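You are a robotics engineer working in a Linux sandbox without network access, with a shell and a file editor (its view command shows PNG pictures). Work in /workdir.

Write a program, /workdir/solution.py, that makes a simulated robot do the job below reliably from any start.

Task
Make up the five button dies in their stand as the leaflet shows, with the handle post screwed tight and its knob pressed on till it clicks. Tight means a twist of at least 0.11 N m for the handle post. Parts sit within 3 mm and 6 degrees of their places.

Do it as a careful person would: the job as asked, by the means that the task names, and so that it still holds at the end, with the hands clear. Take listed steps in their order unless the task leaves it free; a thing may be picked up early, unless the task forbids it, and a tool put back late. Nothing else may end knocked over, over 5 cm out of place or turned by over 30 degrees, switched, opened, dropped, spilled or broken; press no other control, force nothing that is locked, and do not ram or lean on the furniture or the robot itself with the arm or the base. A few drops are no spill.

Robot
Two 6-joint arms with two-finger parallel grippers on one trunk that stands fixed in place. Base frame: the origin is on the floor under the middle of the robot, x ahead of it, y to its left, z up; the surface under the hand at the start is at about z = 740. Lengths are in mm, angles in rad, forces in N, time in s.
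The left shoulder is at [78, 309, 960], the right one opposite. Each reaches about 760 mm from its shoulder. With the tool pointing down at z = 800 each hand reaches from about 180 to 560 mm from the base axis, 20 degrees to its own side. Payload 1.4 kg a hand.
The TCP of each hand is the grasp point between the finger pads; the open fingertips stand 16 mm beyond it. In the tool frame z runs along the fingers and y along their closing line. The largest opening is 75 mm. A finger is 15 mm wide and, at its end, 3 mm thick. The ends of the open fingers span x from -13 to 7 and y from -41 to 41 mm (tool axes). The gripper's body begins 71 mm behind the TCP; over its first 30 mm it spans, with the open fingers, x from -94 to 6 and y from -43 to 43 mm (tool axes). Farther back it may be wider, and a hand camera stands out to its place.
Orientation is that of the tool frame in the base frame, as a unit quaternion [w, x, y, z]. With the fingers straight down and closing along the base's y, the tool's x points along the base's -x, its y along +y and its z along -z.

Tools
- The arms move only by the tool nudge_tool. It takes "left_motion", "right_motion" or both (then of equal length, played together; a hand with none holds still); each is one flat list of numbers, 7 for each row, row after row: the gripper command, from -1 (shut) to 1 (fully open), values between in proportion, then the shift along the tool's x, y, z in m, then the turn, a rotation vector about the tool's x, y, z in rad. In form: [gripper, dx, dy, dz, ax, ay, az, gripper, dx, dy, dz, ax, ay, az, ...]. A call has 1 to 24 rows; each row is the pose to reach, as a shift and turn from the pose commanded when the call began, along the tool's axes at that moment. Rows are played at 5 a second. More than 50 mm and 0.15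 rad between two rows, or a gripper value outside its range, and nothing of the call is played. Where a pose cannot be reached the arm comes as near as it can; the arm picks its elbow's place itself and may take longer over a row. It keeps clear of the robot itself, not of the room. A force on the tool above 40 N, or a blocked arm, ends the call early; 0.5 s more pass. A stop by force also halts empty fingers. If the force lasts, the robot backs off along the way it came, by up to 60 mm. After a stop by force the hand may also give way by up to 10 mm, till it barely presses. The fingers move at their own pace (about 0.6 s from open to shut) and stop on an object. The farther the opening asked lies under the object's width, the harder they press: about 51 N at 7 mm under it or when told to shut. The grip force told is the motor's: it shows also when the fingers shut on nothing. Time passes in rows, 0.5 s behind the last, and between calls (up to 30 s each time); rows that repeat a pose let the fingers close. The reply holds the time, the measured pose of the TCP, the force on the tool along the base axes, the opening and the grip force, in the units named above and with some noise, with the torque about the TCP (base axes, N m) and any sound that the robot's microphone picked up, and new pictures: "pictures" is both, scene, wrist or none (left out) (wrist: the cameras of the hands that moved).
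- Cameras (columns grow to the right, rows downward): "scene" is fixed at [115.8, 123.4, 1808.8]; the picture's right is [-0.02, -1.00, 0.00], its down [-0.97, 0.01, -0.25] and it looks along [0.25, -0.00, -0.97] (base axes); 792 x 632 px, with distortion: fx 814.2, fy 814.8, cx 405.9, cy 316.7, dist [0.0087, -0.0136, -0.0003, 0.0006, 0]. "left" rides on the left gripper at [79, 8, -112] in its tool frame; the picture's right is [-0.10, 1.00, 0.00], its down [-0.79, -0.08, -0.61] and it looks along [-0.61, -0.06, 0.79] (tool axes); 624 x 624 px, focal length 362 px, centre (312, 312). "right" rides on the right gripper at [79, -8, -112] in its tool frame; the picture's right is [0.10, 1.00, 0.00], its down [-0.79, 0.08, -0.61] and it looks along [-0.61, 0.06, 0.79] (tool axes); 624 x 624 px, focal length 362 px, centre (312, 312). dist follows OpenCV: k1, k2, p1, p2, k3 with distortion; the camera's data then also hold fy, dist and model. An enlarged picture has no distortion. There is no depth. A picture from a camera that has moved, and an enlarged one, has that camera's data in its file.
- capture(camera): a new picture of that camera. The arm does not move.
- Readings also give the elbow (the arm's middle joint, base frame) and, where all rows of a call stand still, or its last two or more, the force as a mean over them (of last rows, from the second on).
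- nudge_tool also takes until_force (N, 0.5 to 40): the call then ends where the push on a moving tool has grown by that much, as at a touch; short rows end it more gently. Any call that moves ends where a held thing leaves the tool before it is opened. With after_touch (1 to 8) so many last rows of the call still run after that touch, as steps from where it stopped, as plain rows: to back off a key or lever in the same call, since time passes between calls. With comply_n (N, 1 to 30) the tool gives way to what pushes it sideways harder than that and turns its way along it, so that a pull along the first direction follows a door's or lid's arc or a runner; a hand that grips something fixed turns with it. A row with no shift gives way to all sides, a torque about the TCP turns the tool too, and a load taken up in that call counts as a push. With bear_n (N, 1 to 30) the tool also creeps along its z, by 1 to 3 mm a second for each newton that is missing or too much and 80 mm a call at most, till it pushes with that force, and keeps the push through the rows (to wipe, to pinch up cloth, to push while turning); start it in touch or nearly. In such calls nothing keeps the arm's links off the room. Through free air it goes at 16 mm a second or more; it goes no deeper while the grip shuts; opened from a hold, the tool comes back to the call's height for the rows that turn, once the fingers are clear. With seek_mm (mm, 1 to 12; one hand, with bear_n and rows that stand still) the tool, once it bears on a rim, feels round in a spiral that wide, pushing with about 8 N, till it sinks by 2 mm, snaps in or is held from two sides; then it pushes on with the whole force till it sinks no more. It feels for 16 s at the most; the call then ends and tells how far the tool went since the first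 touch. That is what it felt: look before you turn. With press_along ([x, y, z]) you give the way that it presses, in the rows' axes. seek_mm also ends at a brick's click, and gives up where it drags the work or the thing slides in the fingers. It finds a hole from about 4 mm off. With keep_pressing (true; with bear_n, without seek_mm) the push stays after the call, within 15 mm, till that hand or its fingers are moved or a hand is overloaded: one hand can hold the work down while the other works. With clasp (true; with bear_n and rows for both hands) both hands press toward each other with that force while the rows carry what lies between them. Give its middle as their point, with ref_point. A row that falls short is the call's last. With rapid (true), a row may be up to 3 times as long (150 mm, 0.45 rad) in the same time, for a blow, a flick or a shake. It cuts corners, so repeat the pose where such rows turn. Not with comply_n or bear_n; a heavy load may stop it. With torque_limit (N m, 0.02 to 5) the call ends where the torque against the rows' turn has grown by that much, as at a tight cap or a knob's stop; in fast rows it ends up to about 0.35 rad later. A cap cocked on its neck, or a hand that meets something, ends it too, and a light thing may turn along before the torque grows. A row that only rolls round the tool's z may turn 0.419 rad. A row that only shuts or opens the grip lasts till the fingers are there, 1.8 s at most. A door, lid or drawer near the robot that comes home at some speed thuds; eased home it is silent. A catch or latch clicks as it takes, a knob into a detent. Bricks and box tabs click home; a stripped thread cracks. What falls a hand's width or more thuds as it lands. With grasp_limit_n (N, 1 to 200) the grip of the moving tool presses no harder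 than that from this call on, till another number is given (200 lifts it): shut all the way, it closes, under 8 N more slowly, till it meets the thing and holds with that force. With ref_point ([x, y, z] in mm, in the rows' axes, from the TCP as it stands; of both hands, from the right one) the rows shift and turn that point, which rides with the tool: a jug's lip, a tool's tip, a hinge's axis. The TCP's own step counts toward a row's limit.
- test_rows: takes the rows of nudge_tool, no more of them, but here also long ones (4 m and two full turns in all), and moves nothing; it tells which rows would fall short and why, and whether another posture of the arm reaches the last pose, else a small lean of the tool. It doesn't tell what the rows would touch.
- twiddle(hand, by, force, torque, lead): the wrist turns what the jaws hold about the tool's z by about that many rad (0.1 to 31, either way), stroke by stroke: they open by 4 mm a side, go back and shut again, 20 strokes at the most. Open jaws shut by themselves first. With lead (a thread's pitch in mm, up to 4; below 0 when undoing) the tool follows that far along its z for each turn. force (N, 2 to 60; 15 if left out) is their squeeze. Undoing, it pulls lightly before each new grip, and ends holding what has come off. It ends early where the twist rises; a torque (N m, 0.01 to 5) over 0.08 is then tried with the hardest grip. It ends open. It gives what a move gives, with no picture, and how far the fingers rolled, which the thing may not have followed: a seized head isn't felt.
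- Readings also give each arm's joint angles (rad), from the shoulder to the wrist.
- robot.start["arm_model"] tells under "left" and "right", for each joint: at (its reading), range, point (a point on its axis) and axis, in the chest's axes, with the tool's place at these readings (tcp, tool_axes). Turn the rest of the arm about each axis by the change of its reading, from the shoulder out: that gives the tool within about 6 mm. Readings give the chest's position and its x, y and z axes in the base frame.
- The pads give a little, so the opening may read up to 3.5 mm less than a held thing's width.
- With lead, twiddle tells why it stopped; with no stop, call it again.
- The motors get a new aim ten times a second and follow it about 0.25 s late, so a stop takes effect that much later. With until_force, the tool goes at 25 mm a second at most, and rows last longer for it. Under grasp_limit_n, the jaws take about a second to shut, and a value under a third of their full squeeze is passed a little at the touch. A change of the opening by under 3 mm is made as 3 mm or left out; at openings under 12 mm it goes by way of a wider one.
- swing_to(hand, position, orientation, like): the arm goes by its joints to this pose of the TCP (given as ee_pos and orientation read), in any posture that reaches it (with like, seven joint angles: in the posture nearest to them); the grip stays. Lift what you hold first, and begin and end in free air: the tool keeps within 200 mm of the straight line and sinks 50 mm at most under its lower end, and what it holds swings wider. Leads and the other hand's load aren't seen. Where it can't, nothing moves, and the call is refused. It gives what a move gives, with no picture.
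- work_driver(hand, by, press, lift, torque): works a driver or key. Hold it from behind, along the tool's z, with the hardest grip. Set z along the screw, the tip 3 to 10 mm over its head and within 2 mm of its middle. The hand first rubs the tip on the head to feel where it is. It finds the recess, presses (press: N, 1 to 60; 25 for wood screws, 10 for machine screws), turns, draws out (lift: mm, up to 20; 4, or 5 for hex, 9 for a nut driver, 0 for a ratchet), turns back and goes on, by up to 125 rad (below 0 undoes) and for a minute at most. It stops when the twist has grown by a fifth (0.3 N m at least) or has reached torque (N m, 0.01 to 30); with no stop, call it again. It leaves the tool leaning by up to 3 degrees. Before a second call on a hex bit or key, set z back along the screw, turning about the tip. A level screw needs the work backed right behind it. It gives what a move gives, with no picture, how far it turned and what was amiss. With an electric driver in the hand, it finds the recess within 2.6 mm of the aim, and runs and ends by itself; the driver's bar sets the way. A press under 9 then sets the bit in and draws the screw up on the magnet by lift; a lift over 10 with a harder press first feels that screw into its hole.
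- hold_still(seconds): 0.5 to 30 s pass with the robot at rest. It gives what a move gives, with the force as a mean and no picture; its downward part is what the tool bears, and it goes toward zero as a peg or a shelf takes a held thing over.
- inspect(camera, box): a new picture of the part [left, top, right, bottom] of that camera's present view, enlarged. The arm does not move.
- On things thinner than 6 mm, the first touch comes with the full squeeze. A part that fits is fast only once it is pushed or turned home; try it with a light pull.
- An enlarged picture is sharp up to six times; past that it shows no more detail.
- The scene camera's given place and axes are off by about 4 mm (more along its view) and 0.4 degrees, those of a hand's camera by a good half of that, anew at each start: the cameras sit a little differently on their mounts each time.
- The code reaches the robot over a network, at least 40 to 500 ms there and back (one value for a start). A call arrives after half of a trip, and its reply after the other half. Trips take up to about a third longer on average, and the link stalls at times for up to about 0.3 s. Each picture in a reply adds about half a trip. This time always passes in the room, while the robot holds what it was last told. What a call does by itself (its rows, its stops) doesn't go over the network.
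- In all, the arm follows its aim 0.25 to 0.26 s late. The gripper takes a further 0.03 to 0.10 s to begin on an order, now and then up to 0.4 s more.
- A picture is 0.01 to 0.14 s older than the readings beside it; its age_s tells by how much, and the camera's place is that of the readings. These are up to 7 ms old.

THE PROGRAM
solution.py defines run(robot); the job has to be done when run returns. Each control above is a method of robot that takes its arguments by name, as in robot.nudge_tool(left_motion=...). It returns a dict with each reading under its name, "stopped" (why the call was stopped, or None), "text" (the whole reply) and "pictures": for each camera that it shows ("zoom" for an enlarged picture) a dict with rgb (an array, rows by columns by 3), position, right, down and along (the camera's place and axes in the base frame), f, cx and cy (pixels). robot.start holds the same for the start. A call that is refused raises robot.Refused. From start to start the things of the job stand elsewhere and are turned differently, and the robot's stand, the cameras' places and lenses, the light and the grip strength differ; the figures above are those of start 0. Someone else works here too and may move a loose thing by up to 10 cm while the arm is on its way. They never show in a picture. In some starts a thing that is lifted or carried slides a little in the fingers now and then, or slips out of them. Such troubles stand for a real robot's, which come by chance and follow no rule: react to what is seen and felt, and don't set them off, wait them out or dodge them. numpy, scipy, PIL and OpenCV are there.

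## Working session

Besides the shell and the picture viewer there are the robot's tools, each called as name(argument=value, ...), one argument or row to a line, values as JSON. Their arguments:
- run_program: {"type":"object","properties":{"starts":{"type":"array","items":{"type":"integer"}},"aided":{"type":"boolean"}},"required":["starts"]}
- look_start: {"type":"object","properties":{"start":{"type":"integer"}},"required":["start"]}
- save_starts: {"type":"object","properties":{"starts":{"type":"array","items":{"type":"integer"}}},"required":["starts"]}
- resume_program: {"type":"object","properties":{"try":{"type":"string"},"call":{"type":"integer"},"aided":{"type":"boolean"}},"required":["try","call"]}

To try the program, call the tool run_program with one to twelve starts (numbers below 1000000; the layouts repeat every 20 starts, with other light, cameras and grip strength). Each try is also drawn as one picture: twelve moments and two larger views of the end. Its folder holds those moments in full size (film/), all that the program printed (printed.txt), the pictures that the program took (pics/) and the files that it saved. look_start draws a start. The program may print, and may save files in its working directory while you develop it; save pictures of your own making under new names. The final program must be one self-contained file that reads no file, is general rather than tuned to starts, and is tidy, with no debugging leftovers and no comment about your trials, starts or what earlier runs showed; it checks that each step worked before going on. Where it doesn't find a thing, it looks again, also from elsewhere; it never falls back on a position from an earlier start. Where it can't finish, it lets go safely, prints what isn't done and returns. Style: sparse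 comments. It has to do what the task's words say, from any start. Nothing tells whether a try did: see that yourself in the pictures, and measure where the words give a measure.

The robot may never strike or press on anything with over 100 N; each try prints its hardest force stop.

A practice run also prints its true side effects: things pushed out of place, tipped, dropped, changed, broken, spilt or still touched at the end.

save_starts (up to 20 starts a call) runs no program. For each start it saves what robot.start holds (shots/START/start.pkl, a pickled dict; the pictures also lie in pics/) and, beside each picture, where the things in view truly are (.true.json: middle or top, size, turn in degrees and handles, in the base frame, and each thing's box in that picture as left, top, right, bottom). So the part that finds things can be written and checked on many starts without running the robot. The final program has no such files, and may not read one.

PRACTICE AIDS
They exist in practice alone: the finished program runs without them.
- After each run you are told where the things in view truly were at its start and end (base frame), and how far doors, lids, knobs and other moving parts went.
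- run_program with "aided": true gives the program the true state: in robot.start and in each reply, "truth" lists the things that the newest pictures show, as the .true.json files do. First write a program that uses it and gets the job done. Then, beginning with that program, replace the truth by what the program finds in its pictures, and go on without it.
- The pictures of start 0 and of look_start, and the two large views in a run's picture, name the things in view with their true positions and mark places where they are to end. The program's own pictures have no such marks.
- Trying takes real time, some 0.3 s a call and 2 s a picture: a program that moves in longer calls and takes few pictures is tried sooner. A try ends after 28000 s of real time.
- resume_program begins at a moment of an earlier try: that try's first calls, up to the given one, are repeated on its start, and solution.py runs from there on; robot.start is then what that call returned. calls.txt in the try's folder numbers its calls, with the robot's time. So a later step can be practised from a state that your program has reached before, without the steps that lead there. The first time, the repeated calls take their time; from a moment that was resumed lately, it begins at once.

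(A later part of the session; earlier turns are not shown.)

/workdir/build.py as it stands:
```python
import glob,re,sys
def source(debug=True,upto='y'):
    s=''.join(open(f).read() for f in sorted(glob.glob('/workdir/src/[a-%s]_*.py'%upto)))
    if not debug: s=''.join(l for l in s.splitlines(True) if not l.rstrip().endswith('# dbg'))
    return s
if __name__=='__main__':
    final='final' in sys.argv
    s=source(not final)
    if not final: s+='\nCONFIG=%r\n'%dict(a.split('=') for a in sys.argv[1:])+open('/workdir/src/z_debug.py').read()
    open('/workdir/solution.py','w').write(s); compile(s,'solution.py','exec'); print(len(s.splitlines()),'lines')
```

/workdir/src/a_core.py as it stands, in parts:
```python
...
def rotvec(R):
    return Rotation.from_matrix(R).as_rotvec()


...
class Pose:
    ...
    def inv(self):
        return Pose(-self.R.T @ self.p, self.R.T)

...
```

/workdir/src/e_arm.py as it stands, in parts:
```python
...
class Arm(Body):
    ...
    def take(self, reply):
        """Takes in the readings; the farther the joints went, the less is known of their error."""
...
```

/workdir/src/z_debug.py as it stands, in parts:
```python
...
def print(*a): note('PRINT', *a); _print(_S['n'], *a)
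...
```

```bash
cd /workdir && cat src/e_arm.py src/f_plan.py
```

```text
def tool_axes(yaw, pitch):
    """Fingers down, leaning by `pitch` toward the heading `yaw`."""
    return rot(yaw * UP) @ rot([0, -pitch, 0]) @ np.diag([-1.0, 1, -1])


def heading(R):
    return np.arctan2(-R[..., 0, 1], R[..., 1, 1])


def finger_points(gap, points=FINGER):
    return [(points + (0, gap / 2, 0)) * (1, side, 1) for side in (1, -1)]


class Arm(Body):
    """One arm. Its pose is the hand's true one: the reading plus an error that depends on the joints."""
    JOINTS = [0, 1, 3, 4, 5, 6]
    DRIFT = sigmas(1.3, 1.3, 0.35, 0.35)
    PLAY = np.array([3.0, 1.5, 1.5, 1.5, 3.0, 3.0]) * 1e-3
    LAG = np.array([0, 0, -2.5])

    def __init__(self, robot, belief, side):
        self.robot, self.belief, self.side, self.parent = robot, belief, side, None
        start, model = robot.start, robot.start["arm_model"][side]
        chest = Pose(start["chest position"], np.transpose(start["chest axes"]))
        self.at, self.limits, points, axes = (np.array(model[k])[self.JOINTS] for k in ("at", "range", "point", "axis"))
        self.points, self.axes = chest(points), unit(axes @ chest.R.T)
        self.rest = chest @ Pose(model["tcp"], Rotation.from_matrix(np.transpose(model["tool_axes"])).as_matrix())
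        self.block = belief.grow(54)
        belief.fade(self.block, 0, np.r_[np.full(6, 0.025), sigmas(4, 5, 1.3, 1.3),
                                         np.tile(sigmas(3, 3, 0.7, 0.7), 6), self.DRIFT])
        self.q, self.held, self.opening = self.at, None, 75.0
        self.take(start)
        self.command, self.in_step = self.reading, True
        self.tone = np.array([-0.15, -0.16, 5.05])
        self.camera = Body(belief)
        self.camera.put(self.reading.inv() @ Picture(start["pictures"][side]).pose, np.zeros(6), self)
        self.fingers = Thing(belief, "fingers", [Wire(path) for path in finger_points(self.gap)], 50)
        self.fingers.put(Pose(), sigmas(2, 2.3, 0.2, 0.2), self)
        self.fingers.behind_fingers = False

    def take(self, reply):
        """Takes in the readings; the farther the joints went, the less is known of their error."""
        w, x, y, z = reply[self.side + "_orientation"]
        self.reading = Pose(reply[self.side + "_ee_pos"], Rotation.from_quat([x, y, z, w]).as_matrix())
        self.gap, self.stopped = reply[self.side + "_finger_gap"], reply["stopped"]
        self.force, self.torque = np.array(reply[self.side + "_wrist_force"]), np.array(reply[self.side + "_torque"])
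        q = np.array(reply[self.side + "_joint angles"])[self.JOINTS]
        change, self.q = np.abs(q - self.q), q
        self.basis = self.error_basis(q[None])[0]
        keep, drift = np.exp(-norm(change) / 0.7), self.block[-6:]
        self.belief.fade(drift, keep, self.DRIFT * np.sqrt(1.02 - keep ** 2))
        play = self.basis[:, :6] * np.minimum(self.PLAY, change / 2)
        self.belief.P[np.ix_(drift, drift)] += play @ play.T
        return reply

    def chain(self, q):
        """Tool positions, tool axes, Jacobians and joint origins for rows of joint angles."""
        R, t, origins, axes = np.eye(3)[None], np.zeros((len(q), 3)), [], []
        for angle, point, axis in zip((q - self.at).T, self.points, self.axes):
            origins.append(R @ point + t)
            R = R @ Rotation.from_rotvec(np.outer(angle, axis)).as_matrix()
            axes.append(R @ axis)
            t = origins[-1] - R @ point
        p = R @ self.rest.p + t
        return p, R @ self.rest.R, np.stack([np.c_[np.cross(a, p - o), a] for a, o in zip(axes, origins)], -1), origins

    def error_basis(self, q):
        same = np.tile(np.eye(6), (len(q), 1, 1))
        linear = [same * d[:, None, None] for d in (q - self.at).T]
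        return np.concatenate([self.chain(q)[2], same] + linear + [same], 2)

    def pose(self):
        return self.reading.moved(self.basis @ self.belief.x[self.block])

    def motion(self, point):
        M = np.zeros((6, len(self.belief.x)))
        M[:, self.block] = carry(point - self.pose().p) @ self.basis
        return M

    def tool(self):
        return self.fingers.pose()

    def azimuth(self, p):
        return np.arctan2(p[..., 1] - self.points[0, 1], p[..., 0] - self.points[0, 0])

    def radius(self, p):
        return norm(p[..., :2] - self.points[0, :2])

    def solve(self, goals):
        """Joint angles for true tool poses, and how much room (rad) they leave; below 0 is out of reach."""
        hands = [goal @ self.fingers.local().inv() for goal in goals]
        p, R = np.array([h.p for h in hands]), np.array([h.R for h in hands])
        q = np.tile([0, 0.5, 1.7, 0.9, np.pi / 2, 0], (len(p), 1))
        q[:, 0] = self.azimuth(p) * self.axes[0, 2]
        q[:, 5] = wrap(heading(R) - self.azimuth(p)) * np.sign(self.axes[5, 2])
        for _ in range(14):
            at, axes, J, origins = self.chain(q)
            error = self.error_basis(q) @ self.belief.x[self.block]
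            turn = Rotation.from_rotvec(-error[:, 3:]) * Rotation.from_matrix(R @ axes.transpose(0, 2, 1))
            miss = np.c_[p - error[:, :3] - at, 200 * turn.as_rotvec()]
            J[:, 3:] *= 200
            step = (J.transpose(0, 2, 1) @ np.linalg.solve(J @ J.transpose(0, 2, 1) + 30 * np.eye(6), miss[..., None]))[..., 0]
            q += step / np.maximum(1, np.abs(step).max(1) / 0.4)[:, None]
        upper, fore = unit(origins[2] - origins[1]), unit(origins[3] - origins[2])
        bend = np.arcsin(np.clip((np.cross(upper, fore) * unit(J[:, 3:, 2])).sum(1), -1, 1))
        bend = np.where((upper * fore).sum(1) > 0, np.abs(bend), 1.5)
        room = np.minimum(np.minimum(q - self.limits[:, 0], self.limits[:, 1] - q).min(1), (bend - 0.35) / 2)
        return q, np.where(norm(miss) < 1, room, -1)

    def reading_for(self, goal, q=None):
        """What the arm would read with the tool truly at `goal`, near the joint angles q."""
        basis = self.basis if q is None else self.error_basis(q[None])[0]
        return (goal @ self.fingers.local().inv()).moved(-basis @ self.belief.x[self.block])

    def play(self, commands, **options):
        """Runs through commanded poses, one to a row; False if the robot stopped short."""
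        grip = float(np.clip(self.opening / 37.5 - 1, -1, 1))
        for first in range(0, len(commands), 24):
            back, chunk = self.command.inv(), commands[first:first + 24]
            rows = [[grip, *step.p / 1000, *rotvec(step.R)] for step in (back @ pose for pose in chunk)]
            self.take(self.robot.nudge_tool(**{self.side + "_motion": np.ravel(rows).tolist()}, **options))
            self.command = chunk[-1]
            if self.stopped or options.keys() & {"bear_n", "comply_n"}:
                self.command, self.in_step = self.reading, False
            if self.stopped:
                return False
        return True

    def line(self, start, end, step, turn=0.12):
        d = end.minus(start)
        count = int(max(norm(d[:3]) / step, norm(d[3:]) / turn)) + 1
        return [start.moved(d * (i + 1) / count) for i in range(count)]

    def ease(self, *goals, step=1.5, **options):
        """Goes on slowly through true poses, keeping the lag that the joints have taken up."""
        lag = self.command.minus(self.reading)
        targets = [self.command] + [self.reading_for(goal).moved(lag) for goal in goals]
        step = max(step, sum(norm(a.p - b.p) for a, b in zip(targets, targets[1:])) / (24 - len(goals)))
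        return self.play(sum((self.line(a, b, step, 0.03) for a, b in zip(targets, targets[1:])), []), **options)

    def shift(self, d, step=8.0, **options):
        return self.play(self.line(self.command, self.command.moved(np.asarray(d, float)), step), **options)

    def grip(self, opening):
        self.opening = opening
        self.play([self.command] * 3)

    def slant(self, point):
        """The way from which places are approached, so that the shoulder's play is always taken up alike."""
        return UP + polar(0.25, self.azimuth(point) + np.pi / 2)

    def picture(self, data=None):
        picture = Picture(data or self.take(self.robot.capture(camera=self.side))["pictures"][self.side])
        self.tone = picture.balance(self.tone)
        picture.pose = self.camera.pose()
        tool = self.tool()
        for finger in finger_points(self.gap, np.r_[FINGER, FINGER_ROOT]):
            cv2.fillConvexPoly(picture.blocked, cv2.convexHull(np.int32(picture.project(tool(finger)))), 1)
        body = grid([9, -90], [-75, 75], [-58, -125])
        cv2.fillConvexPoly(picture.blocked, cv2.convexHull(np.int32(picture.project(tool(body)))), 2)
        picture.blocked = cv2.dilate(picture.blocked, np.ones((7, 7), np.uint8))
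        return picture

    def cloud(self, gap):
        """Points on the hand in the tool frame, and the least room that each needs."""
        outline = np.r_[FINGER_ROOT[1:2], FINGER, FINGER_ROOT[2:]]
        fingers = [Wire(path).lines(None, 8)[0] for path in finger_points(gap, outline)]
        backs = [Wire(path).lines(None, 10)[0] for path in finger_points(gap, np.array([(-15, 5, 4), (-70, 25, -62)]))]
        half = max(45, gap / 2 + 25)
        body = grid(np.linspace(-94, 9, 8), np.linspace(-half, half, 8), [-65])
        camera = self.camera.local()(grid([-20, 0, 20], [-20, 0, 20], [-30, 6]))
        upper = [grid([-94, 9], [-45, 0, 45], [-100]), ring(85, -165, 10) - (44, 0, 0)]
        points = np.concatenate(fingers + backs + [body, camera] + upper)
        return points, np.clip((14 - points[:, 2]) / 12, 0, 4)


class Planner:
    """Chooses how the hand stands at each place and how it gets there."""
    YAWS = np.arange(0, 360, 15) * DEG
    PITCHES = np.array([-10, 0, 10, 20, 30]) * DEG
    FINGERTIP = np.array([0.5, 0, 16])

    def __init__(self, world):
        self.world = world

    def clearance(self, points, ignore=()):
        """Distance of each point from the robot's platform, the table and all that stands on it."""
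        flat = points.reshape(-1, 3)
        room = np.minimum(flat[:, 2] - TABLE - 2, outside(flat[:, 0] - 158, np.abs(flat[:, 1]) - 445, flat[:, 2] - 905))
        for thing in self.world.things:
            if thing.placed and thing not in ignore:
                near = norm(flat - thing.pose()(thing.middle)) < 1.4 * thing.radius + 30
                room[near] = np.minimum(room[near], thing.distance(flat[near]))
        return room.reshape(points.shape[:-1])

    def grasp(self, part, pitch):
        """The tool's pose in the part's frame."""
        return Pose(part.hold * UP, tool_axes(0, pitch)) @ Pose(-self.FINGERTIP)

    def costs(self, arm, part, place, grasp, yaws=YAWS):
        """How good each heading is for holding the part at this place; infinite where it won't do."""
        tools = [place @ Pose(R=rot(yaw * UP)) @ grasp for yaw in yaws]
        q, room = arm.solve(tools + [tool.raised(60) for tool in tools])
        room = room.reshape(2, -1).min(0)
        costs = np.where(room > 0.08, 0.25 / np.maximum(room, 0.08) + 0.4 * q[:len(yaws), 5] ** 2, np.inf)
        cloud, need = arm.cloud(min(part.width + 12, 75))
        for i in np.flatnonzero(np.isfinite(costs)):
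            eye = tools[i](arm.camera.local().p)
            rim = place(part.depth * UP) + unit((eye - place.p) * (1, 1, 0)) * (part.shape.radius + 6)
            points = np.r_[tools[i](cloud), rim + np.outer(np.linspace(0.05, 0.8, 12), eye - rim)]
            free = self.clearance(points, [part])
            spare = free[:len(cloud)] - need
            body = spare[cloud[:, 2] < 8].min()
            costs[i] += 6 * np.exp(-body / 4) + 1.0 * (free[len(cloud):].min() < 0) if spare.min() > 0 and body > 1 else np.inf
        return costs

    def pitch_costs(self, arm, part, place):
        if arm.radius(place.p) > 640:
            return np.full(len(self.PITCHES), np.inf)
        best = [self.costs(arm, part, place, self.grasp(part, pitch)).min() for pitch in self.PITCHES]
        return best + (np.abs(self.PITCHES) / 0.1 if part.kind == "post" else ((self.PITCHES - 0.12) / 0.3) ** 2)

    def free_spots(self, part):
        """Level places between and in the trays where the part can stand with room for the fingers."""
        world = self.world
        corners = [t.pose()(t.shapes[0].path) for t in world.trays if t.placed] + [world.stand.pose()(ring(130, 0))]
        hull = cv2.convexHull(np.float32(np.concatenate(corners)[:, :2]))
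        spots = grid(np.arange(*world.AREA[0], 15), np.arange(*world.AREA[1], 15), [0])
        spots = spots[[cv2.pointPolygonTest(hull, tuple(p), True) > 35 for p in spots[:, :2]]]
        spots[:, 2] = world.floor(spots)
        room = np.min([t.distance(spots + 5 * UP) + (8 if t in world.trays else 0)
                       for t in world.things if t.placed and t is not part], 0) - part.shape.radius
        return spots[room > 17], room[room > 17]

    def route(self, arms, part, seat):
        """The arm and pitch that take the part next, and the spot to set it down on if not its seat."""
        picks = [self.pitch_costs(arm, part, part.pose()) for arm in arms]
        seats = [self.pitch_costs(arm, part, seat) for arm in arms]
        options = [((pick + put).min(), arm, (pick + put).argmin(), None) for arm, pick, put in zip(arms, picks, seats)]
        if min(option[0] for option in options) > 5:
            spots, room = self.free_spots(part)
            giver, taker = np.argmin([c.min() for c in picks]), np.argmin([c.min() for c in seats])
            worth = (np.abs(arms[giver].radius(spots) - 330) ** 2 + np.abs(arms[taker].radius(spots) - 330) ** 2) / 1e4
            worth += np.maximum(30 - room, 0) / 8 + np.maximum(270 - spots[:, 0], 0) / 25
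            for _ in range(5 if len(spots) else 0):
                spot = Pose(spots[worth.argmin()])
                worth[norm(spots - spot.p) < 40] += 100
                first = picks[giver] + self.pitch_costs(arms[giver], part, spot)
                second = self.pitch_costs(arms[taker], part, spot) + seats[taker]
                options.append((0.3 * first.min() + second.min() + 2.5, arms[giver], first.argmin(), spot))
        cost, arm, pitch, spot = min(options, key=lambda option: option[0])
        note("route", part.name, arm.side, round(cost, 1), self.PITCHES[pitch] / DEG, spot and spot.p, np.array([o[0] for o in options]))  # dbg
        if not np.isfinite(cost):
            raise Unfinished(f"no hand can bring the {part.name} to its place")
        return arm, self.PITCHES[pitch], spot

    def path(self, arm, goal, last=14.0):
        """Commands that rise, cross no higher than needed and come down to `last` mm short of the goal."""
        start, near = arm.tool(), goal.moved(last * arm.slant(goal.p))
        (q,), (room,) = arm.solve([near])
        if room < 0:
            raise Mishap("a pose is out of reach")
        count = int(max(norm(near.p - start.p) / 16, np.abs(q - arm.q).max() / 0.07)) + 2
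        t = np.linspace(0, 1, count)[:, None]
        joints = arm.q + t * (q - arm.q)
        errors = arm.error_basis(joints) @ arm.belief.x[arm.block]
        tools = [Pose(p, R).moved(e) @ arm.fingers.local() for p, R, e in zip(*arm.chain(joints)[:2], errors)]
        ends = (1 - t) * start.minus(tools[0]) + t * near.minus(tools[-1])
        tools = [tool.moved(d) for tool, d in zip(tools, ends)]
        cloud = arm.cloud(max(arm.gap, arm.opening))[0]
        if arm.held:
            body = [ring(arm.held.shape.radius, z, 10) for z in (0, arm.held.shape.height / 2)]
            cloud = np.r_[cloud, (start.inv() @ arm.held.pose())(np.concatenate(body))]
        heights, ignore = np.array([tool.p[2] for tool in tools]), [t for t in self.world.parts if t.parent is arm]
        points = np.array([tool(cloud) for tool in tools])
        crossing = norm((near.p - start.p)[:2]) > 25
        lifts = np.maximum(TABLE + 58 - points[..., 2].min(1), 0) * crossing
        margin = 14 if crossing or abs(q[5] - arm.q[5]) > 0.2 else 1
        todo = np.arange(count)
        while len(todo) and lifts.max() < 220:
            todo = todo[self.clearance(points[todo] + lifts[todo, None, None] * UP, ignore).min(1) < margin]
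            lifts[todo] += 7
        need = np.pad(heights + lifts, 2, "edge")
        need = np.max([need[i:i + count] for i in range(5)], 0)
        need = np.minimum(np.maximum.accumulate(need), np.maximum.accumulate(need[::-1])[::-1])
        way = [arm.reading_for(tool.raised(z - tool.p[2]), at) for tool, z, at in zip(tools, need, joints)]
        way[0] = way[0].raised(4 * crossing)
        rows = arm.line(arm.command, way[0], 12) + way[:1]
        for pose in way[1:] + way[-1:]:
            rows += arm.line(rows[-1], pose, 30)
        rows += arm.line(rows[-1], arm.reading_for(near, q).moved(arm.LAG), 12)
        return rows, arm.reading_for(goal, q).moved(arm.LAG)
```

```bash
cd /workdir && cat src/g_job.py src/z_debug.py
```

```text
class Job:
    def __init__(self, robot):
        self.robot, self.world = robot, World()
        self.stand, self.planner = self.world.stand, Planner(self.world)
        self.arms = [Arm(robot, self.world.belief, side) for side in ("left", "right")]
        self.scene, self.scene_tone = Body(self.world.belief), self.arms[0].tone
        self.scene.put(Picture(robot.start["pictures"]["scene"]).pose, sigmas(3, 6, 0.3, 0.3))
        self.done = []

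    def missing(self, things=None):
        return [thing for thing in things or self.world.things if not thing.known]

    def overview(self, data=None):
        picture = Picture(data or self.robot.capture(camera="scene")["pictures"]["scene"])
        self.scene_tone, picture.pose = picture.balance(self.scene_tone), self.scene.pose()
        found = self.world.search(picture, self.missing(self.world.furniture))
        views = self.world.align(picture, self.scene, found, together=False)
        show("scene", picture, views)  # dbg

    def look(self, arm, wanted=(), picture=None):
        """Corrects the belief by a picture, and searches it for wanted things that are not in their places."""
        world, picture = self.world, picture or arm.picture()
        for part in world.parts:
            if part.parent is None:
                part.loosen(sigmas(0.1, 0, 0, 0))
        before = arm.tool()  # dbg
        things = [t for t, _ in world.poses() if t is not world.leaflet and (t.behind_fingers or t is arm.held)]
        views = world.align(picture, arm.camera, things)
        for view in views:
            if view.share > 0.5 and view.scale > 0.9 and view.thing.parent is None and view.match() < world.SEEN:
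                view.thing.known = False
                note("lost", view.thing.name, view.match())  # dbg
        found = world.search(picture, self.missing(wanted)) if wanted else []
        views = [v for v in views if v.thing.known] + world.align(picture, arm.camera, found, together=False)
        for thing in found:
            thing.loosen(sigmas(1.5, 0, 0, 0))
        show(arm.side, picture, views, arm.tool().minus(before), found)  # dbg
        return {view.thing: view.match() for view in views}

    def travel(self, arm, goal):
        for other in self.arms:
            if other is not arm and min(norm((other.tool().p - p)[:2]) for p in (goal.p, arm.tool().p)) < 330:
                self.park(other)
        self.go(arm, goal)

    def go(self, arm, goal):
        rows, end = self.planner.path(arm, goal)
        if not (arm.play(rows) and arm.play(arm.line(arm.command, end, 1.6), until_force=25)):
            raise Mishap(f"the {arm.side} arm was stopped: {arm.stopped}")
        note("went", arm.side, len(rows), "lag", arm.command.minus(arm.reading)[:3], "off", arm.tool().minus(goal)[:3])  # dbg
        if not arm.in_step or norm(arm.command.p - arm.reading.p) > 9:
            arm.command, arm.in_step = arm.reading.moved(arm.LAG), True

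    def park(self, arm):
        turn = np.copysign(40 * DEG, arm.points[0, 1])
        goal = Pose(arm.points[0] * (1, 1, 0) + polar(290, turn, TABLE + 200), tool_axes(turn, 0))
        if norm(goal.p - arm.tool().p) > 40:
            self.go(arm, goal)

    def view_from_above(self, point, wanted, height=165):
        arm = min(self.arms, key=lambda a: a.radius(point))
        turn, r = arm.azimuth(point), arm.radius(point)
        spot = arm.points[0] * (1, 1, 0) + polar(np.clip(r, 230, 410), turn, TABLE + height)
        goal = Pose(spot, tool_axes(turn, np.clip((r - 380) / 400, 0, 0.4)))
        while self.planner.clearance(goal(arm.cloud(75)[0])).min() < 20 and goal.p[2] < TABLE + 280:
            goal = goal.raised(15)
        if arm.solve([goal.raised(15)])[1][0] > 0.03:
            self.travel(arm, goal)
            return self.look(arm, wanted)

    def find(self, things):
        """Looks from one place after another until these things are known."""
        world = self.world
        sweep = [np.array([x, y, TABLE]) for x in (380, 250, 500) for y in (100, 260, -80, 440, -260, 600, -420)]
        for lap in range(2):
            spots = [t.pose().p for t in self.missing(things) if t.placed]
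            spots += [t.pose()([x, 0, 0]) for x in (-55, 70) for t in world.trays if t.known]
            for spot in spots + sweep:
                if not self.missing(things):
                    return
                self.view_from_above(spot, self.missing(), 165 - 40 * lap)
        if self.missing(things):
            raise Unfinished("not found: " + ", ".join(t.name for t in self.missing(things)))

    def survey(self):
        pictures = self.robot.start["pictures"]
        self.overview(pictures["scene"])
        for arm in self.arms:
            picture = arm.picture(pictures[arm.side])
            picture.blocked[:] = 0
            views = self.world.align(picture, arm.camera, [arm.fingers], together=False)
            show("fingers", picture, views, arm.fingers.local().minus(Pose()))  # dbg
        if self.missing(self.world.furniture):
            for arm in self.arms:
                self.park(arm)
            self.overview()
        for thing in self.world.trays + [self.stand]:
            for x in (-55, 70) if thing is not self.stand else (0,):
                if thing.known:
                    self.view_from_above(thing.pose()([x, 0, 0]), self.world.things)
        self.find(self.world.things)

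    def seat(self, part, height=0.0):
        return Pose(self.stand.pose()(part.seat + height * UP))

    def pick(self, arm, part, pitch):
        grasp = self.planner.grasp(part, pitch)
        arm.opening = min(part.width + 18, 75)
        for _ in range(4):
            costs = self.planner.costs(arm, part, part.pose(), grasp)
            if not np.isfinite(costs.min()):
                raise Mishap(f"no room to grasp the {part.name}")
            goal = part.pose() @ Pose(R=rot(self.planner.YAWS[costs.argmin()] * UP)) @ grasp
            rise = part.shape.height - part.hold + 14
            self.travel(arm, goal.raised(rise - 10).moved(10 * arm.slant(goal.p)))
            planned = part.pose()
            seen = self.look(arm, [part])
            if not part.known or seen.get(part, 0) < self.world.SEEN:
                part.known = False
                raise Mishap(f"the {part.name} is not where it was")
            goal = goal.moved(part.pose().p - planned.p)
            if norm((goal.p - arm.tool().p)[:2]) < 12:
                break
        else:
            raise Mishap(f"the hand did not get over the {part.name}")
        if not arm.ease(goal.raised(rise - 12), goal, step=2.5, until_force=20):
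            arm.shift(rise * UP)
            raise Mishap(f"the fingers met something at the {part.name}")
        note("at grasp off", arm.tool().minus(goal)[:3], "lag", arm.command.minus(arm.reading)[:3])  # dbg
        arm.grip(0)
        note("gap", arm.gap, part.width)  # dbg
        if not -4.5 < arm.gap - part.width < 1.5:
            arm.grip(min(part.width + 18, 75))
            arm.shift(rise * UP)
            part.known = False
            raise Mishap(f"the fingers missed the {part.name}")
        arm.held, part.behind_fingers = part, False
        part.loosen(sigmas(1.2, 0.2, 1.5, 0))
        self.look(arm)
        part.attach(arm)
        part.loosen(sigmas(0.15, 0.15, 0.4, 0.4))
        note("in hand", (arm.tool().inv() @ part.pose())(part.hold * UP), (arm.tool().inv() @ part.pose()).R[:, 2])  # dbg

    def in_hand(self, arm):
        """The tool's pose in the held part's frame, turned to heading 0."""
        grasp = arm.held.pose().inv() @ arm.tool()
        return Pose(R=rot(-heading(grasp.R) * UP)) @ grasp

    def aim(self, arm, place, yaw):
        return Pose(place.p, rot(yaw * UP)) @ self.in_hand(arm)

    def check_hold(self, arm):
        part = arm.held
        if arm.gap < part.width - 6:
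            part.put(Pose(part.pose().p * (1, 1, 0) + TABLE * UP), sigmas(50, 1, 1, 0))
            arm.held, part.known, part.behind_fingers = None, False, True
            raise Mishap(f"the {part.name} slipped out of the fingers")

    def bring(self, arm, place, height):
        """Carries the held part to `height` over a place and looks; returns the hand's heading."""
        part = arm.held
        for _ in range(4):
            planned = place()
            costs = self.planner.costs(arm, part, planned, self.in_hand(arm))
            if not np.isfinite(costs.min()):
                raise Mishap(f"no room to put the {part.name}")
            yaw = self.planner.YAWS[costs.argmin()]
            try:
                self.travel(arm, self.aim(arm, planned.raised(height).moved(10 * arm.slant(planned.p)), yaw))
            finally:
                self.check_hold(arm)
            self.look(arm, [self.stand])
            note("in hand", (arm.tool().inv() @ part.pose())(part.hold * UP), (arm.tool().inv() @ part.pose()).R[:, 2])  # dbg
            if norm((place().p - part.pose().p)[:2]) < 12:
                return yaw
        raise Mishap(f"the {part.name} did not get over its place")

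    def let_go(self, arm):
        part = arm.held
        part.attach(None)
        arm.grip(min(part.width + 12, 75))
        arm.held, part.behind_fingers = None, True
        arm.shift((part.shape.height - part.hold + 16) * UP)

    def set_down(self, arm, spot):
        part = arm.held
        yaw = self.bring(arm, lambda: spot, 6)
        arm.ease(self.aim(arm, spot.raised(3), yaw), self.aim(arm, spot.raised(-3), yaw), until_force=20)
        note("set down", part.pose().p - spot.p, arm.force)  # dbg
        self.let_go(arm)
        part.put(Pose(part.pose().p * (1, 1, 0) + spot.p[2] * UP), sigmas(2.5, 0.15, 0.2, 0))

    def enter(self, arm):
        """Brings the held part's foot into what guides it; returns the hand's heading."""
        part = arm.held
        yaw = self.bring(arm, lambda: self.seat(part), part.depth + 2)
        slant = arm.slant(part.pose().p)
        for attempt in range(8):
            arm.ease(self.aim(arm, self.seat(part, part.depth + 2), yaw))
            note("above", part.pose().p - self.seat(part, part.depth).p)  # dbg
            self.look(arm)
            off = part.pose().p - self.seat(part, part.depth).p
            note("above seen", off, part.pose().tilt() / DEG)  # dbg
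            if norm(off[:2]) < 0.9 or attempt % 3 == 2:
                arm.shift(-(off[2] + 7) * UP, 1.5, until_force=25)
                note("pushed", part.pose().p - self.seat(part, part.depth).p, arm.force)  # dbg
                if part.pose().p[2] < self.seat(part, part.depth - 3).p[2] or part.kind == "post":
                    return yaw
                self.look(arm)
                note("blocked", part.pose().p - self.seat(part, part.depth).p)  # dbg
            hover = self.aim(arm, self.seat(part, part.depth + 2), yaw).moved(10 * slant)
            self.go(arm, hover)
            self.check_hold(arm)
            self.look(arm)
        raise Mishap(f"the {part.name} does not go in")

    def seated(self, arm, part):
        part.put(Pose(part.seat), sigmas(0.5, 4, 3, 0), self.stand)
        seen = self.look(arm, [self.stand])
        pose = part.local()
        note("seated?", part.name, pose.p - part.seat, pose.tilt() / DEG, seen.get(part))  # dbg
        if seen.get(part, 0) > self.world.SEEN and norm(pose.p - part.seat) < 2 and pose.tilt() < 4 * DEG:
            part.put(Pose(np.r_[pose.p[:2], part.seat[2]]), sigmas(0.25, 0.15, 0.4, 0), self.stand)
            return True
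        return False

    def drop_in(self, arm):
        part = arm.held
        self.enter(arm)
        arm.shift((self.seat(part).p[2] - part.pose().p[2] - 3) * UP, 2.0, until_force=25)
        note("home", part.pose().p - self.seat(part).p, arm.force)  # dbg
        self.let_go(arm)

    def screw(self, arm):
        part = arm.held
        self.enter(arm)
        self.look(arm)
        note("on stud", part.pose().p - self.seat(part).p)  # dbg
        checkpoint(self, "screw")  # dbg
        raise Unfinished("screw")

    def fit(self, part):
        for _ in range(8):
            arm = None
            try:
                self.find([self.stand, part])
                arm, pitch, spot = self.planner.route(self.arms, part, self.seat(part))
                self.pick(arm, part, pitch)
                if spot:
                    self.set_down(arm, spot)
                    continue
                self.screw(arm) if part.kind == "post" else self.drop_in(arm)
                if self.seated(arm, part):
                    return
                raise Unfinished("not seated")
            except Mishap as mishap:
                print(mishap)
                if arm and arm.held:
                    raise Unfinished("still held")
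        raise Unfinished(f"the {part.name} could not be fitted")

    def work(self):
        if not self.stand.placed:
            self.survey()
        for part in self.world.parts:
            if part not in self.done:
                checkpoint(self, part.name)  # dbg
                self.fit(part)
                self.done.append(part)
        for arm in self.arms:
            self.park(arm)


def run(robot):
    job = Job(robot)
    try:
        job.work()
    except Unfinished as reason:
        print("Not finished:", reason)
import pickle as _pk, time as _tm, traceback as _tb, io as _io, os as _os, sys as _sys
np.set_printoptions(suppress=True, linewidth=220, precision=2)
_S = dict(n=0, log=[], out=None, t0=_tm.time(), t=0.0, truth={})
def note(*a):
    s = '%4d ' % _S['n'] + ' '.join('%.2f' % x if isinstance(x, float) else str(x) for x in a)
    if _S['out'] is None: _S['out'] = open('notes.txt', 'w')
    _S['out'].write(s + '\n'); _S['out'].flush()
_print = print
def print(*a): note('PRINT', *a); _print(_S['n'], *a)
def _short(t): return t.kind[0] + str(list(DIES).index(t.colour)) if getattr(t, 'colour', '') else t.name
def show(tag, picture, views, d=None, found=()):
    note('look', tag, ' '.join('%s%s:%.0f' % ('+' if v.thing in found else '', _short(v.thing), 100 * v.match()) + ('/%.1f' % v.share if v.share < .6 else '') for v in views), *(() if d is None else (d[:3].round(1), (d[3:] / DEG).round(1))))
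    im = cv2.resize(picture.rgb[:, :, ::-1].astype(np.uint8), None, fx=2, fy=2, interpolation=cv2.INTER_CUBIC)
    for v in views:
        for u in v.uv: cv2.circle(im, tuple(np.rint((u * 2 + .5) * 16).astype(int)), 20, (255, 0, 255) if v.thing.behind_fingers else (255, 255, 0), -1, cv2.LINE_AA, 4)
    cv2.imwrite('o%04d_%s.jpg' % (_S['n'], tag), im, [cv2.IMWRITE_JPEG_QUALITY, 85])
    _S['log'].append(('look', _S['n'], tag, (picture.pose.p, picture.pose.R), [(v.thing.name, v.pose.p, v.pose.R, v.match(), v.share) for v in views]))
class _P(_pk.Pickler):
    def persistent_id(self, o):
        if isinstance(o, _Robot): return 'robot'
        if isinstance(o, type) and globals().get(o.__name__) is o and o.__module__ == Job.__module__: return o.__name__
class _U(_pk.Unpickler):
    def persistent_load(self, k): return _S['robot'] if k == 'robot' else globals()[k]
def checkpoint(job, tag):
    note('=====', tag, 'sim %.0f real %.0f cpu %.0f' % (_S['t'], _tm.time() - _S['t0'], _tm.process_time()))
    job.world.last = None
    with open('cp%04d.pkl' % _S['n'], 'wb') as f: _P(f).dump(job)
    _dump()
def _dump(): _pk.dump(_S['log'], open('log.pkl', 'wb'))
class _Robot:
    def __init__(self, r): self.r, self.start, self.Refused = r, r.start, r.Refused
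    def __getattr__(self, k):
        f = getattr(self.r, k)
        def call(**a):
            try: r = f(**a)
            except self.Refused as e: note('REFUSED', k, e); raise
            finally: _S['n'] += 1
            _S['t'] = r.get('time_s', _S['t'])
            c = {x: y for x, y in r.items() if x != 'pictures'}; c['pictures'] = {x: {u: w for u, w in y.items() if u != 'rgb'} for x, y in (r.get('pictures') or {}).items()}
            _S['log'].append(('call', _S['n'], k, a, c))
            extra = [l for l in r['text'].splitlines() if not l.startswith(('left_', 'right_', 'time_s', 'chest'))]
            if extra and k != 'capture': note('   text', k, ' | '.join(extra)[:400])
            return r
        return call
_run = run
def run(robot):
    _S['robot'] = r = _Robot(robot)
    try:
        if 'cp' in CONFIG:
            job = _U(open('/workdir/runs/' + CONFIG['cp'], 'rb')).load(); _S['n'] = int(CONFIG['cp'][-8:-4])
            globals()['Job'].__new__ = staticmethod(lambda c, *a: job); Job.__init__ = lambda *a: None
        if 'exp' in CONFIG: exec(open('/workdir/' + CONFIG['exp']).read(), globals()); experiment(Job(r))
        else: _run(r)
    except Exception:
        note(_tb.format_exc()); _print(_tb.format_exc()[-600:])
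    note('END sim %.0f real %.0f cpu %.0f' % (_S['t'], _tm.time() - _S['t0'], _tm.process_time())); _dump()
```

```bash
cd /workdir && python3 build.py
```

```text
1382 lines
```

run_program(
  starts=[0],
)

```text
start 0: the program ran to its end; ended at 12 s after 3 calls; force stops 0; side effects: none; picture: runs/008_start0/film.png
truly, at the start (base frame, mm): die stand middle [375.0, 142.0, 759.0], turned -130.0 degrees; smallest anvil middle [302.0, 375.0, 758.0], turned -90.0 degrees; smallest brass sleeve middle [285.0, -100.0, 759.0], turned -92.0 degrees; yellow plunger middle [464.0, -255.0, 762.0], turned -92.0 degrees; small anvil middle [377.0, -104.0, 758.0], turned -92.0 degrees; small brass sleeve middle [393.0, 449.0, 759.0], turned -90.0 degrees; green plunger middle [485.0, 524.0, 762.0], turned -90.0 degrees; medium anvil middle [394.0, 375.0, 758.0], turned -90.0 degrees; medium brass sleeve middle [469.0, -107.0, 759.0], turned -92.0 degrees; red plunger middle [393.0, 523.0, 762.0], turned -90.0 degrees; large anvil middle [372.0, -252.0, 758.0], turned -92.0 degrees; large brass sleeve middle [301.0, 449.0, 759.0], turned -90.0 degrees; blue plunger middle [374.0, -178.0, 762.0], turned -92.0 degrees; largest anvil middle [485.0, 450.0, 758.0], turned -90.0 degrees; largest brass sleeve middle [282.0, -174.0, 759.0], turned -92.0 degrees; black plunger middle [486.0, 376.0, 762.0], turned -90.0 degrees
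truly, at the end (base frame, mm): die stand middle [375.0, 142.0, 759.0], turned -130.0 degrees; smallest anvil middle [302.0, 375.0, 758.0], turned -90.0 degrees; smallest brass sleeve middle [285.0, -100.0, 759.0], turned -92.0 degrees; yellow plunger middle [464.0, -255.0, 762.0], turned -92.0 degrees; small anvil middle [377.0, -104.0, 758.0], turned -92.0 degrees; small brass sleeve middle [393.0, 449.0, 759.0], turned -90.0 degrees; green plunger middle [485.0, 524.0, 762.0], turned -90.0 degrees; medium anvil middle [394.0, 375.0, 758.0], turned -90.0 degrees; medium brass sleeve middle [469.0, -107.0, 759.0], turned -92.0 degrees; red plunger middle [393.0, 523.0, 762.0], turned -90.0 degrees; large anvil middle [372.0, -252.0, 758.0], turned -92.0 degrees; large brass sleeve middle [301.0, 449.0, 759.0], turned -90.0 degrees; blue plunger middle [374.0, -178.0, 762.0], turned -92.0 degrees; largest anvil middle [485.0, 450.0, 758.0], turned -90.0 degrees; largest brass sleeve middle [282.0, -174.0, 759.0], turned -92.0 degrees; black plunger middle [486.0, 376.0, 762.0], turned -90.0 degrees
(arm, wanted)
           ~~~~~~~~~^^^^^^^^^^^^^
  File "solution.py", line 1067, in look
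    world, picture = self.world, picture or arm.picture()
                                            ~~~~~~~~~~~^^
  File "solution.py", line 904, in picture
    picture = Picture(data or self.take(self.robot.capture(camera=self.side))["pictures"][self.side])
                              ~~~~~~~~~^^^^^^^^^^^^^^^^^^^^^^^^^^^^^^^^^^^^^^
  File "solution.py", line 794, in take
    w, x, y, z = reply[self.side + "_orientation"]
                 ~~~~~^^^^^^^^^^^^^^^^^^^^^^^^^^^^
KeyError: 'right_orientation'
```

```bash
cd /workdir && cat runs/008_start0/notes.txt | cut -c1-400; python3 -c "
import pickle
L=pickle.load(open('runs/008_start0/log.pkl','rb'))
for l in L:
    if l[0]=='call': print(l[1],l[2],{k:v for k,v in l[4].items()})
" | cut -c1-2500
```

```text
   0 look scene stand:80 leaflet:76 tray:74 tray:70
   0 look fingers fingers:94 [-1.9 -2.1  2.3] [ 0.   0.  -0.1]
   0 look fingers fingers:89 [-1.5 -0.4 -1.6] [-0.  0.  0.]
   1    text nudge_tool right joints allow a turn about the tool's z of: [2.094, -2.094]
   2    text nudge_tool right joints allow a turn about the tool's z of: [2.094, -2.094]
   2 went right 10 lag [ 1.01 -0.94 -1.66] off [-1.02  0.93 -0.83]
   3 Traceback (most recent call last):
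  File "solution.py", line 1379, in run
    else: _run(r)
          ~~~~^^^
  File "solution.py", line 1322, in run
    job.work()
    ~~~~~~~~^^
  File "solution.py", line 1309, in work
    self.survey()
    ~~~~~~~~~~~^^
  File "solution.py", line 1145, in survey
    self.view_from_above(thing.pose()([x, 0, 0]), self.world.things)
    ~~~~~~~~~~~~~~~~~~~~^^^^^^^^^^^^^^^^^^^^^^^^^^^^^^^^^^^^^^^^^^^^
  File "solution.py", line 1114, in view_from_above
    return self.look(arm, wanted)
           ~~~~~~~~~^^^^^^^^^^^^^
  File "solution.py", line 1067, in look
    world, picture = self.world, picture or arm.picture()
                                            ~~~~~~~~~~~^^
  File "solution.py", line 904, in picture
    picture = Picture(data or self.take(self.robot.capture(camera=self.side))["pictures"][self.side])
                              ~~~~~~~~~^^^^^^^^^^^^^^^^^^^^^^^^^^^^^^^^^^^^^^
  File "solution.py", line 794, in take
    w, x, y, z = reply[self.side + "_orientation"]
                 ~~~~~^^^^^^^^^^^^^^^^^^^^^^^^^^^^
KeyError: 'right_orientation'

   3 END sim 12 real 13 cpu 7
1 nudge_tool {'stopped': None, 'text': "time_s: 8.8\nleft_ee_pos: [279.8, 441.4, 965.5]\nleft_orientation: [-0.003, -0.002, 1.0, 0.009]\nleft_wrist_force: [0.6, 0.4, -0.5]\nleft_torque: [-0.02, 0.03, -0.02]\nleft_finger_gap: 75.0\nleft_gripper_force: 0.1\nleft_joint angles: [-0.482, 0.103, 0.0, 1.777, 1.26, 1.59, -0.48]\nleft_elbow: [101.9, 322.1, 1223.2]\nright_ee_pos: [309.3, -171.6, 917.8]\nright_orientation: [0.004, -0.229, 0.973, 0.004]\nright_wrist_force: [0.2, -0.1, 1.2]\nright_torque: [-0.01, 0.08, 0.03]\nright_finger_gap: 75.0\nright_gripper_force: 0.0\nright_joint angles: [0.471, 0.218, 0.0, 1.831, 1.084, 1.566, 0.009]\nright_elbow: [129.0, -265.1, 1218.1]\nright joints allow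 a turn about the tool's z of: [2.094, -2.094]\nchest position: [0.2, -0.0, 959.9]\nchest axes: [[1.0, 0.0, 0.0], [0.0, 1.0, 0.0], [0.0, 0.0, 1.0]]", 'time_s': 8.8, 'left_ee_pos': [279.8, 441.4, 965.5], 'left_orientation': [-0.003, -0.002, 1.0, 0.009], 'left_wrist_force': [0.6, 0.4, -0.5], 'left_torque': [-0.02, 0.03, -0.02], 'left_finger_gap': 75.0, 'left_gripper_force': 0.1, 'left_joint angles': [-0.482, 0.103, 0.0, 1.777, 1.26, 1.59, -0.48], 'left_elbow': [101.9, 322.1, 1223.2], 'right_ee_pos': [309.3, -171.6, 917.8], 'right_orientation': [0.004, -0.229, 0.973, 0.004], 'right_wrist_force': [0.2, -0.1, 1.2], 'right_torque': [-0.01, 0.08, 0.03], 'right_finger_gap': 75.0, 'right_gripper_force': 0.0, 'right_joint angles': [0.471, 0.218, 0.0, 1.831, 1.084, 1.566, 0.009], 'right_elbow': [129.0, -265.1, 1218.1], "right joints allow a turn about the tool's z of": [2.094, -2.094], 'chest position': [0.2, -0.0, 959.9], 'chest axes': [[1.0, 0.0, 0.0], [0.0, 1.0, 0.0], [0.0, 0.0, 1.0]], 'pictures': {}}
2 nudge_tool {'stopped': None, 'text': "time_s: 11.7\nleft_ee_pos: [279.8, 441.4, 965.5]\nleft_orientation: [-0.003, -0.002, 1.0, 0.009]\nleft_wrist_force: [0.0, -1.4, -0.5]\nleft_torque: [0.0, 0.0, 0.01]\nleft_finger_gap: 75.0\nleft_gripper_force: 0.1\nleft_joint angles: [-0.482, 0.103, 0.0, 1.777, 1.26, 1.59, -0.48]\nleft_elbow: [101.9, 322.1, 1223.2]\nright_ee_pos: [308.5, -173.7, 902.6]\nright_orientation: [0.003, -0.23, 0.973, 0.004]\nright_wrist_force: [0.4, 0.5, 1.5]\nright_torque: [-0.02, 0.01, 0.03]\nright_finger_gap: 75.0\nright_gripper_force: 0.1\nright_joint angles: [0.468, 0.229, 0.0, 1.881, 1.025, 1.566, 0.003]\nright_elbow: [131.0, -263.8, 1217.0]\nright joints allow a turn about the tool's z of: [2.094, -2.094]\nchest position: [0.2, -0.0, 959.9]\nchest axes: [[1.0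, 0.0, 0.0], [0.0, 1.0, 0.0], [0.0, 0.0, 1.0]]", 'time_s': 11.7, 'left_ee_pos': [279.8, 441.4, 965.5], 'left_orientation': [-0.003, -0.002, 1.0, 0.009], 'left_wrist_force': [0.0, -1.4, -0.5], 'left_torque': [0.0, 0.0, 0.01], 'left_finger_gap': 75.0, 'left_gripper_force': 0.1, 'left_joint angles': [-0.482, 0.103, 0.0, 1.777, 1.26, 1.59, -0.48], 'left_elbow': [101.9, 322.1, 1223.2], 'right_ee_pos': [308.5, -173.7, 902.6], 'right_orientation': [0.003, -0.23, 0.973, 0.004], 'right_wrist_force': [0.4, 0.5, 1.5], 'right_torque': [-0.02, 0.01, 0.03], 'right_finger_gap': 75.0, 'right_gripper_force': 0.1, 'right_joint angles': [0.468, 0.229, 0.0, 1.881, 1.025, 1.566, 0.003], 'right_elbow': [131.0, -263.8, 1217.0], "right joints allow a turn about the tool's z of": [2.094, -2.094], 'chest position': [0.2, -0.0, 959.9], 'chest axes': [[1.0, 0.0, 0.0], [0.0, 1.0, 0.0], [0.0, 0.0, 1.0]], 'pictures': {}}
3 capture {'stopped': None, 'text': 'taken', 'taken': '', 'pictures': {'right': {'position': array([ 240.5, -217.4, 1013.7]), 'right': array([-0.5324,  0.8464,  0.003 ]), 'down': array([0.6666, 0.4171, 0.6178]), 'along': array([ 0.5217,  0.3309, -0.7864]), 'f': 361.5, 'cx': 312.0, 'cy': 312.0, 'age_s': 0.07}}}
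```

```bash
cd /workdir && python3 - <<'E'
import re
p='src/e_arm.py'; s=open(p).read()
s=s.replace('''    def play(self, commands, **options):
        """Runs through commanded poses, one to a row; False if the robot stopped short."""
        grip = float(np.clip(self.opening / 37.5 - 1, -1, 1))
        for first in range(0, len(commands), 24):
            back, chunk = self.command.inv(), commands[first:first + 24]
            rows = [[grip, *step.p / 1000, *rotvec(step.R)] for step in (back @ pose for pose in chunk)]
            self.take(self.robot.nudge_tool(**{self.side + "_motion": np.ravel(rows).tolist()}, **options))
            self.command = chunk[-1]
            if self.stopped or options.keys() & {"bear_n", "comply_n"}:
                self.command, self.in_step = self.reading, False
            if self.stopped:
                return False
        return True
''','''    def nudge(self, commands, **options):
        grip, back = float(np.clip(self.opening / 37.5 - 1, -1, 1)), self.command.inv()
        rows = [[grip, *step.p / 1000, *rotvec(step.R)] for step in (back @ pose for pose in commands)]
        reply = self.take(self.robot.nudge_tool(**{self.side + "_motion": np.ravel(rows).tolist()}, **options))
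        self.command = commands[-1]
        if self.stopped or options.keys() & {"bear_n", "comply_n"}:
            self.command, self.in_step = self.reading, False
        return reply

    def play(self, commands, **options):
        """Runs through commanded poses, one to a row; False if the robot stopped short."""
        return not any(self.nudge(commands[i:i + 24], **options)["stopped"] for i in range(0, len(commands), 24))
''')
s=s.replace('''self.take(self.robot.capture(camera=self.side))["pictures"][self.side]''','''self.nudge([self.command], pictures="wrist")["pictures"][self.side]''')
open(p,'w').write(s)
p='src/z_debug.py'; s=open(p).read()
s=s.replace("('left_', 'right_', 'time_s', 'chest')","('left_', 'right_', 'time_s', 'chest', 'left joints', 'right joints')")
open(p,'w').write(s)
E
python3 build.py
```

```text
1381 lines
```

run_program(
  starts=[0],
)

```text
start 0: the program ran to its end; ended at 168 s after 56 calls; force stops 0; side effects: die post is still touched; picture: runs/009_start0/film.png
truly, at the start (base frame, mm): die stand middle [375.0, 142.0, 759.0], turned -130.0 degrees; smallest anvil middle [302.0, 375.0, 758.0], turned -90.0 degrees; smallest brass sleeve middle [285.0, -100.0, 759.0], turned -92.0 degrees; yellow plunger middle [464.0, -255.0, 762.0], turned -92.0 degrees; small anvil middle [377.0, -104.0, 758.0], turned -92.0 degrees; small brass sleeve middle [393.0, 449.0, 759.0], turned -90.0 degrees; green plunger middle [485.0, 524.0, 762.0], turned -90.0 degrees; medium anvil middle [394.0, 375.0, 758.0], turned -90.0 degrees; medium brass sleeve middle [469.0, -107.0, 759.0], turned -92.0 degrees; red plunger middle [393.0, 523.0, 762.0], turned -90.0 degrees; large anvil middle [372.0, -252.0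, 758.0], turned -92.0 degrees; large brass sleeve middle [301.0, 449.0, 759.0], turned -90.0 degrees; blue plunger middle [374.0, -178.0, 762.0], turned -92.0 degrees; largest anvil middle [485.0, 450.0, 758.0], turned -90.0 degrees; largest brass sleeve middle [282.0, -174.0, 759.0], turned -92.0 degrees; black plunger middle [486.0, 376.0, 762.0], turned -90.0 degrees
truly, at the end (base frame, mm): die stand middle [375.0, 142.0, 759.0], turned -130.0 degrees; smallest anvil middle [302.0, 375.0, 758.0], turned -90.0 degrees; smallest brass sleeve middle [285.0, -100.0, 759.0], turned -92.0 degrees; yellow plunger middle [464.0, -255.0, 762.0], turned -92.0 degrees; small anvil middle [377.0, -104.0, 758.0], turned -92.0 degrees; small brass sleeve middle [393.0, 449.0, 759.0], turned -90.0 degrees; green plunger middle [485.0, 524.0, 762.0], turned -90.0 degrees; medium anvil middle [394.0, 375.0, 758.0], turned -90.0 degrees; medium brass sleeve middle [469.0, -107.0, 759.0], turned -92.0 degrees; red plunger middle [393.0, 523.0, 762.0], turned -90.0 degrees; large anvil middle [372.0, -252.0, 758.0], turned -92.0 degrees; large brass sleeve middle [301.0, 449.0, 759.0], turned -90.0 degrees; blue plunger middle [374.0, -178.0, 762.0], turned -92.0 degrees; largest anvil middle [485.0, 450.0, 758.0], turned -90.0 degrees; largest brass sleeve middle [282.0, -174.0, 759.0], turned -92.0 degrees; black plunger middle [486.0, 376.0, 762.0], turned -90.0 degrees
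56 Not finished: screw
```

```bash
cd /workdir && cat runs/009_start0/notes.txt | cut -c1-400
```

```text
   0 look scene stand:80 leaflet:76 tray:74 tray:70
   0 look fingers fingers:94 [-1.9 -2.1  2.3] [ 0.   0.  -0.1]
   0 look fingers fingers:89 [-1.5 -0.4 -1.6] [-0.  0.  0.]
   2 went right 10 lag [ 0.71 -0.24 -2.26] off [-0.71  0.23 -0.24]
   3 look right stand:57/0.4 tray:62 +s4:78 +p1:74 +s0:71 +s2:73 +p4:69 +a3:57 +a1:50 +knob:46 [-9.1 -6.   1.2] [-1.6  2.2 -0.2]
   5 went right 14 lag [ 0.84 -1.19 -2.57] off [-0.93  1.24 -0.01]
   6 look right stand:73/0.1 tray:35/0.5 a1:57/0.4 a3:46 s2:74 p1:62 p4:68 +post:73 [-0.5 -0.1 -1. ] [ 0.3 -0.2  0.3]
   8 went left 12 lag [ 0.67 -1.14 -1.92] off [-0.67  1.14 -0.57]
   9 look left tray:91 +s1:80 +p2:73 +a2:70 +s3:72 +p3:68 +a4:55 +a0:69 +p0:74 [-7.6  7.1  5.2] [ 0.5 -1.3 -0.6]
  11 went left 12 lag [ 1.6  -0.82 -2.16] off [-1.14  0.72 -0.4 ]
  12 look left tray:36/0.5 a0:64 a2:58 s3:75 p0:75 p2:70 p3:73 [ 0.6 -2.7 -0.9] [-0.2  0.2 -0.1]
  14 went left 24 lag [-1.1  -0.48 -3.98] off [1.29 0.85 1.63]
  15 look left stand:82 tray:74/0.2 tray:41/0.1 a3:49 s4:97/0.1 p1:84 [-3.7 -2.1 -2.3] [ 0.  -0.4 -0.1]
  15 ===== post sim 51 real 40 cpu 13
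  15 route post right 4.00 0.00 [275.  40. 740.] [  inf 10.5   4.06  4.01  4.28  4.83  5.36]
  17 went right 8 lag [ 0.54 -1.27 -3.03] off [-0.64  1.16  0.6 ]
  18 look right tray:48/0.4 post:71 a3:44 s2:75 p1:76/0.6 p4:67 [ 0.5  0.3 -0.1] [ 0.2  0.  -0.2]
  19 at grasp off [-0.73  0.04  0.94] lag [ 0.54 -1.71 -3.69]
  20 gap 24.40 26.00
  21 look right tray:65/0.3 post:74 a3:61 s2:78 p1:79/0.5 p4:74 [ 1.5 -0.5 -0.9] [0.1 0.  0.2]
  21 in hand [ 0.86  0.18 15.55] [-0. -0. -1.]
  24 went left 28 lag [ 0.35  0.15 -2.53] off [0.24 0.4  0.41]
  27 went right 30 lag [ 2.26 -1.86 -1.88] off [-2.63  1.8  -0.39]
  28 look right stand:76/0.1 tray:1/0.1 post:76 [-6.6 -9.2 -1.6] [-0.8 -0.5  1. ]
  28 in hand [ 0.84  0.13 15.6 ] [-0.  0. -1.]
  30 went right 7 lag [ 0.27 -0.51 -2.75] off [-0.17  0.68  0.4 ]
  31 look right stand:77/0.1 tray:1/0.1 post:76 [-0.3 -0.8  1.6] [0.2 0.4 0.2]
  31 in hand [ 0.83  0.13 15.63] [-0.  0. -1.]
  32 set down [-1.56  0.41  5.08] [-0.7 -1.3  3.9]
  34 route post left 1.00 0.00 None [ 1.03 11.82]
  37 went right 39 lag [-1.04 -0.25 -1.05] off [ 1.4   1.29 -1.36]
  40 went left 32 lag [-0.81 -1.17 -2.58] off [0.98 1.11 0.16]
  41 look left stand:80/0.5 tray:59/0.2 post:82 a3:57 [-3.6 -3.  -0.8] [ 0.2  0.  -0.2]
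  42 at grasp off [-0.3  -3.4   0.75] lag [-0.04  1.61 -3.13]
  43 gap 24.40 26.00
  44 look left stand:80/0.4 tray:74/0.1 post:81 [-0.4  0.  -1. ] [ 0.2  0.  -0.1]
  44 in hand [ 2.37  0.13 14.56] [-0.01 -0.02 -1.  ]
  46 went left 19 lag [-0.43 -1.58 -1.82] off [ 0.82  1.48 -0.46]
  47 look left stand:82 tray:70/0.1 post:77 a3:55 p1:90/0.3 [ 0.1 -0.1  0.1] [0.1 0.  0.1]
  47 in hand [ 2.36  0.11 14.56] [-0.01 -0.01 -1.  ]
  48 above [-1.37 -0.05  0.9 ]
  49 look left stand:82 tray:74/0.1 post:79 a3:60 p1:94/0.2 [ 0.1 -0.   0. ] [-0.1 -0.  -0.1]
  49 above seen [-1.21 -0.09  0.95] 0.31
  51 went left 8 lag [-0.01 -1.48 -1.56] off [ 0.12  1.42 -0.98]
  52 look left stand:82 tray:74/0.1 post:76 a3:54 p1:91/0.3 [-0.1 -0.1  0. ] [-0.  -0.1 -0. ]
  53 above [ 0.54 -0.68  1.6 ]
  54 look left stand:82 tray:76/0.1 post:79 a3:61 p1:89/0.2 [-0.   0.3 -0. ] [0.  0.  0.1]
  54 above seen [ 0.49 -0.26  1.69] 0.08
  55 pushed [ 0.45 -0.31 -6.74] [ 0.8  0.3 -0.3]
  56 look left stand:81 tray:75/0.1 post:79 a3:61 [-0.1 -0.2 -0.2] [ 0.  -0.1 -0. ]
  56 on stud [ 0.23 -0.36  7.29]
  56 ===== screw sim 168 real 149 cpu 20
  56 PRINT Not finished: screw
  56 END sim 168 real 149 cpu 20
```

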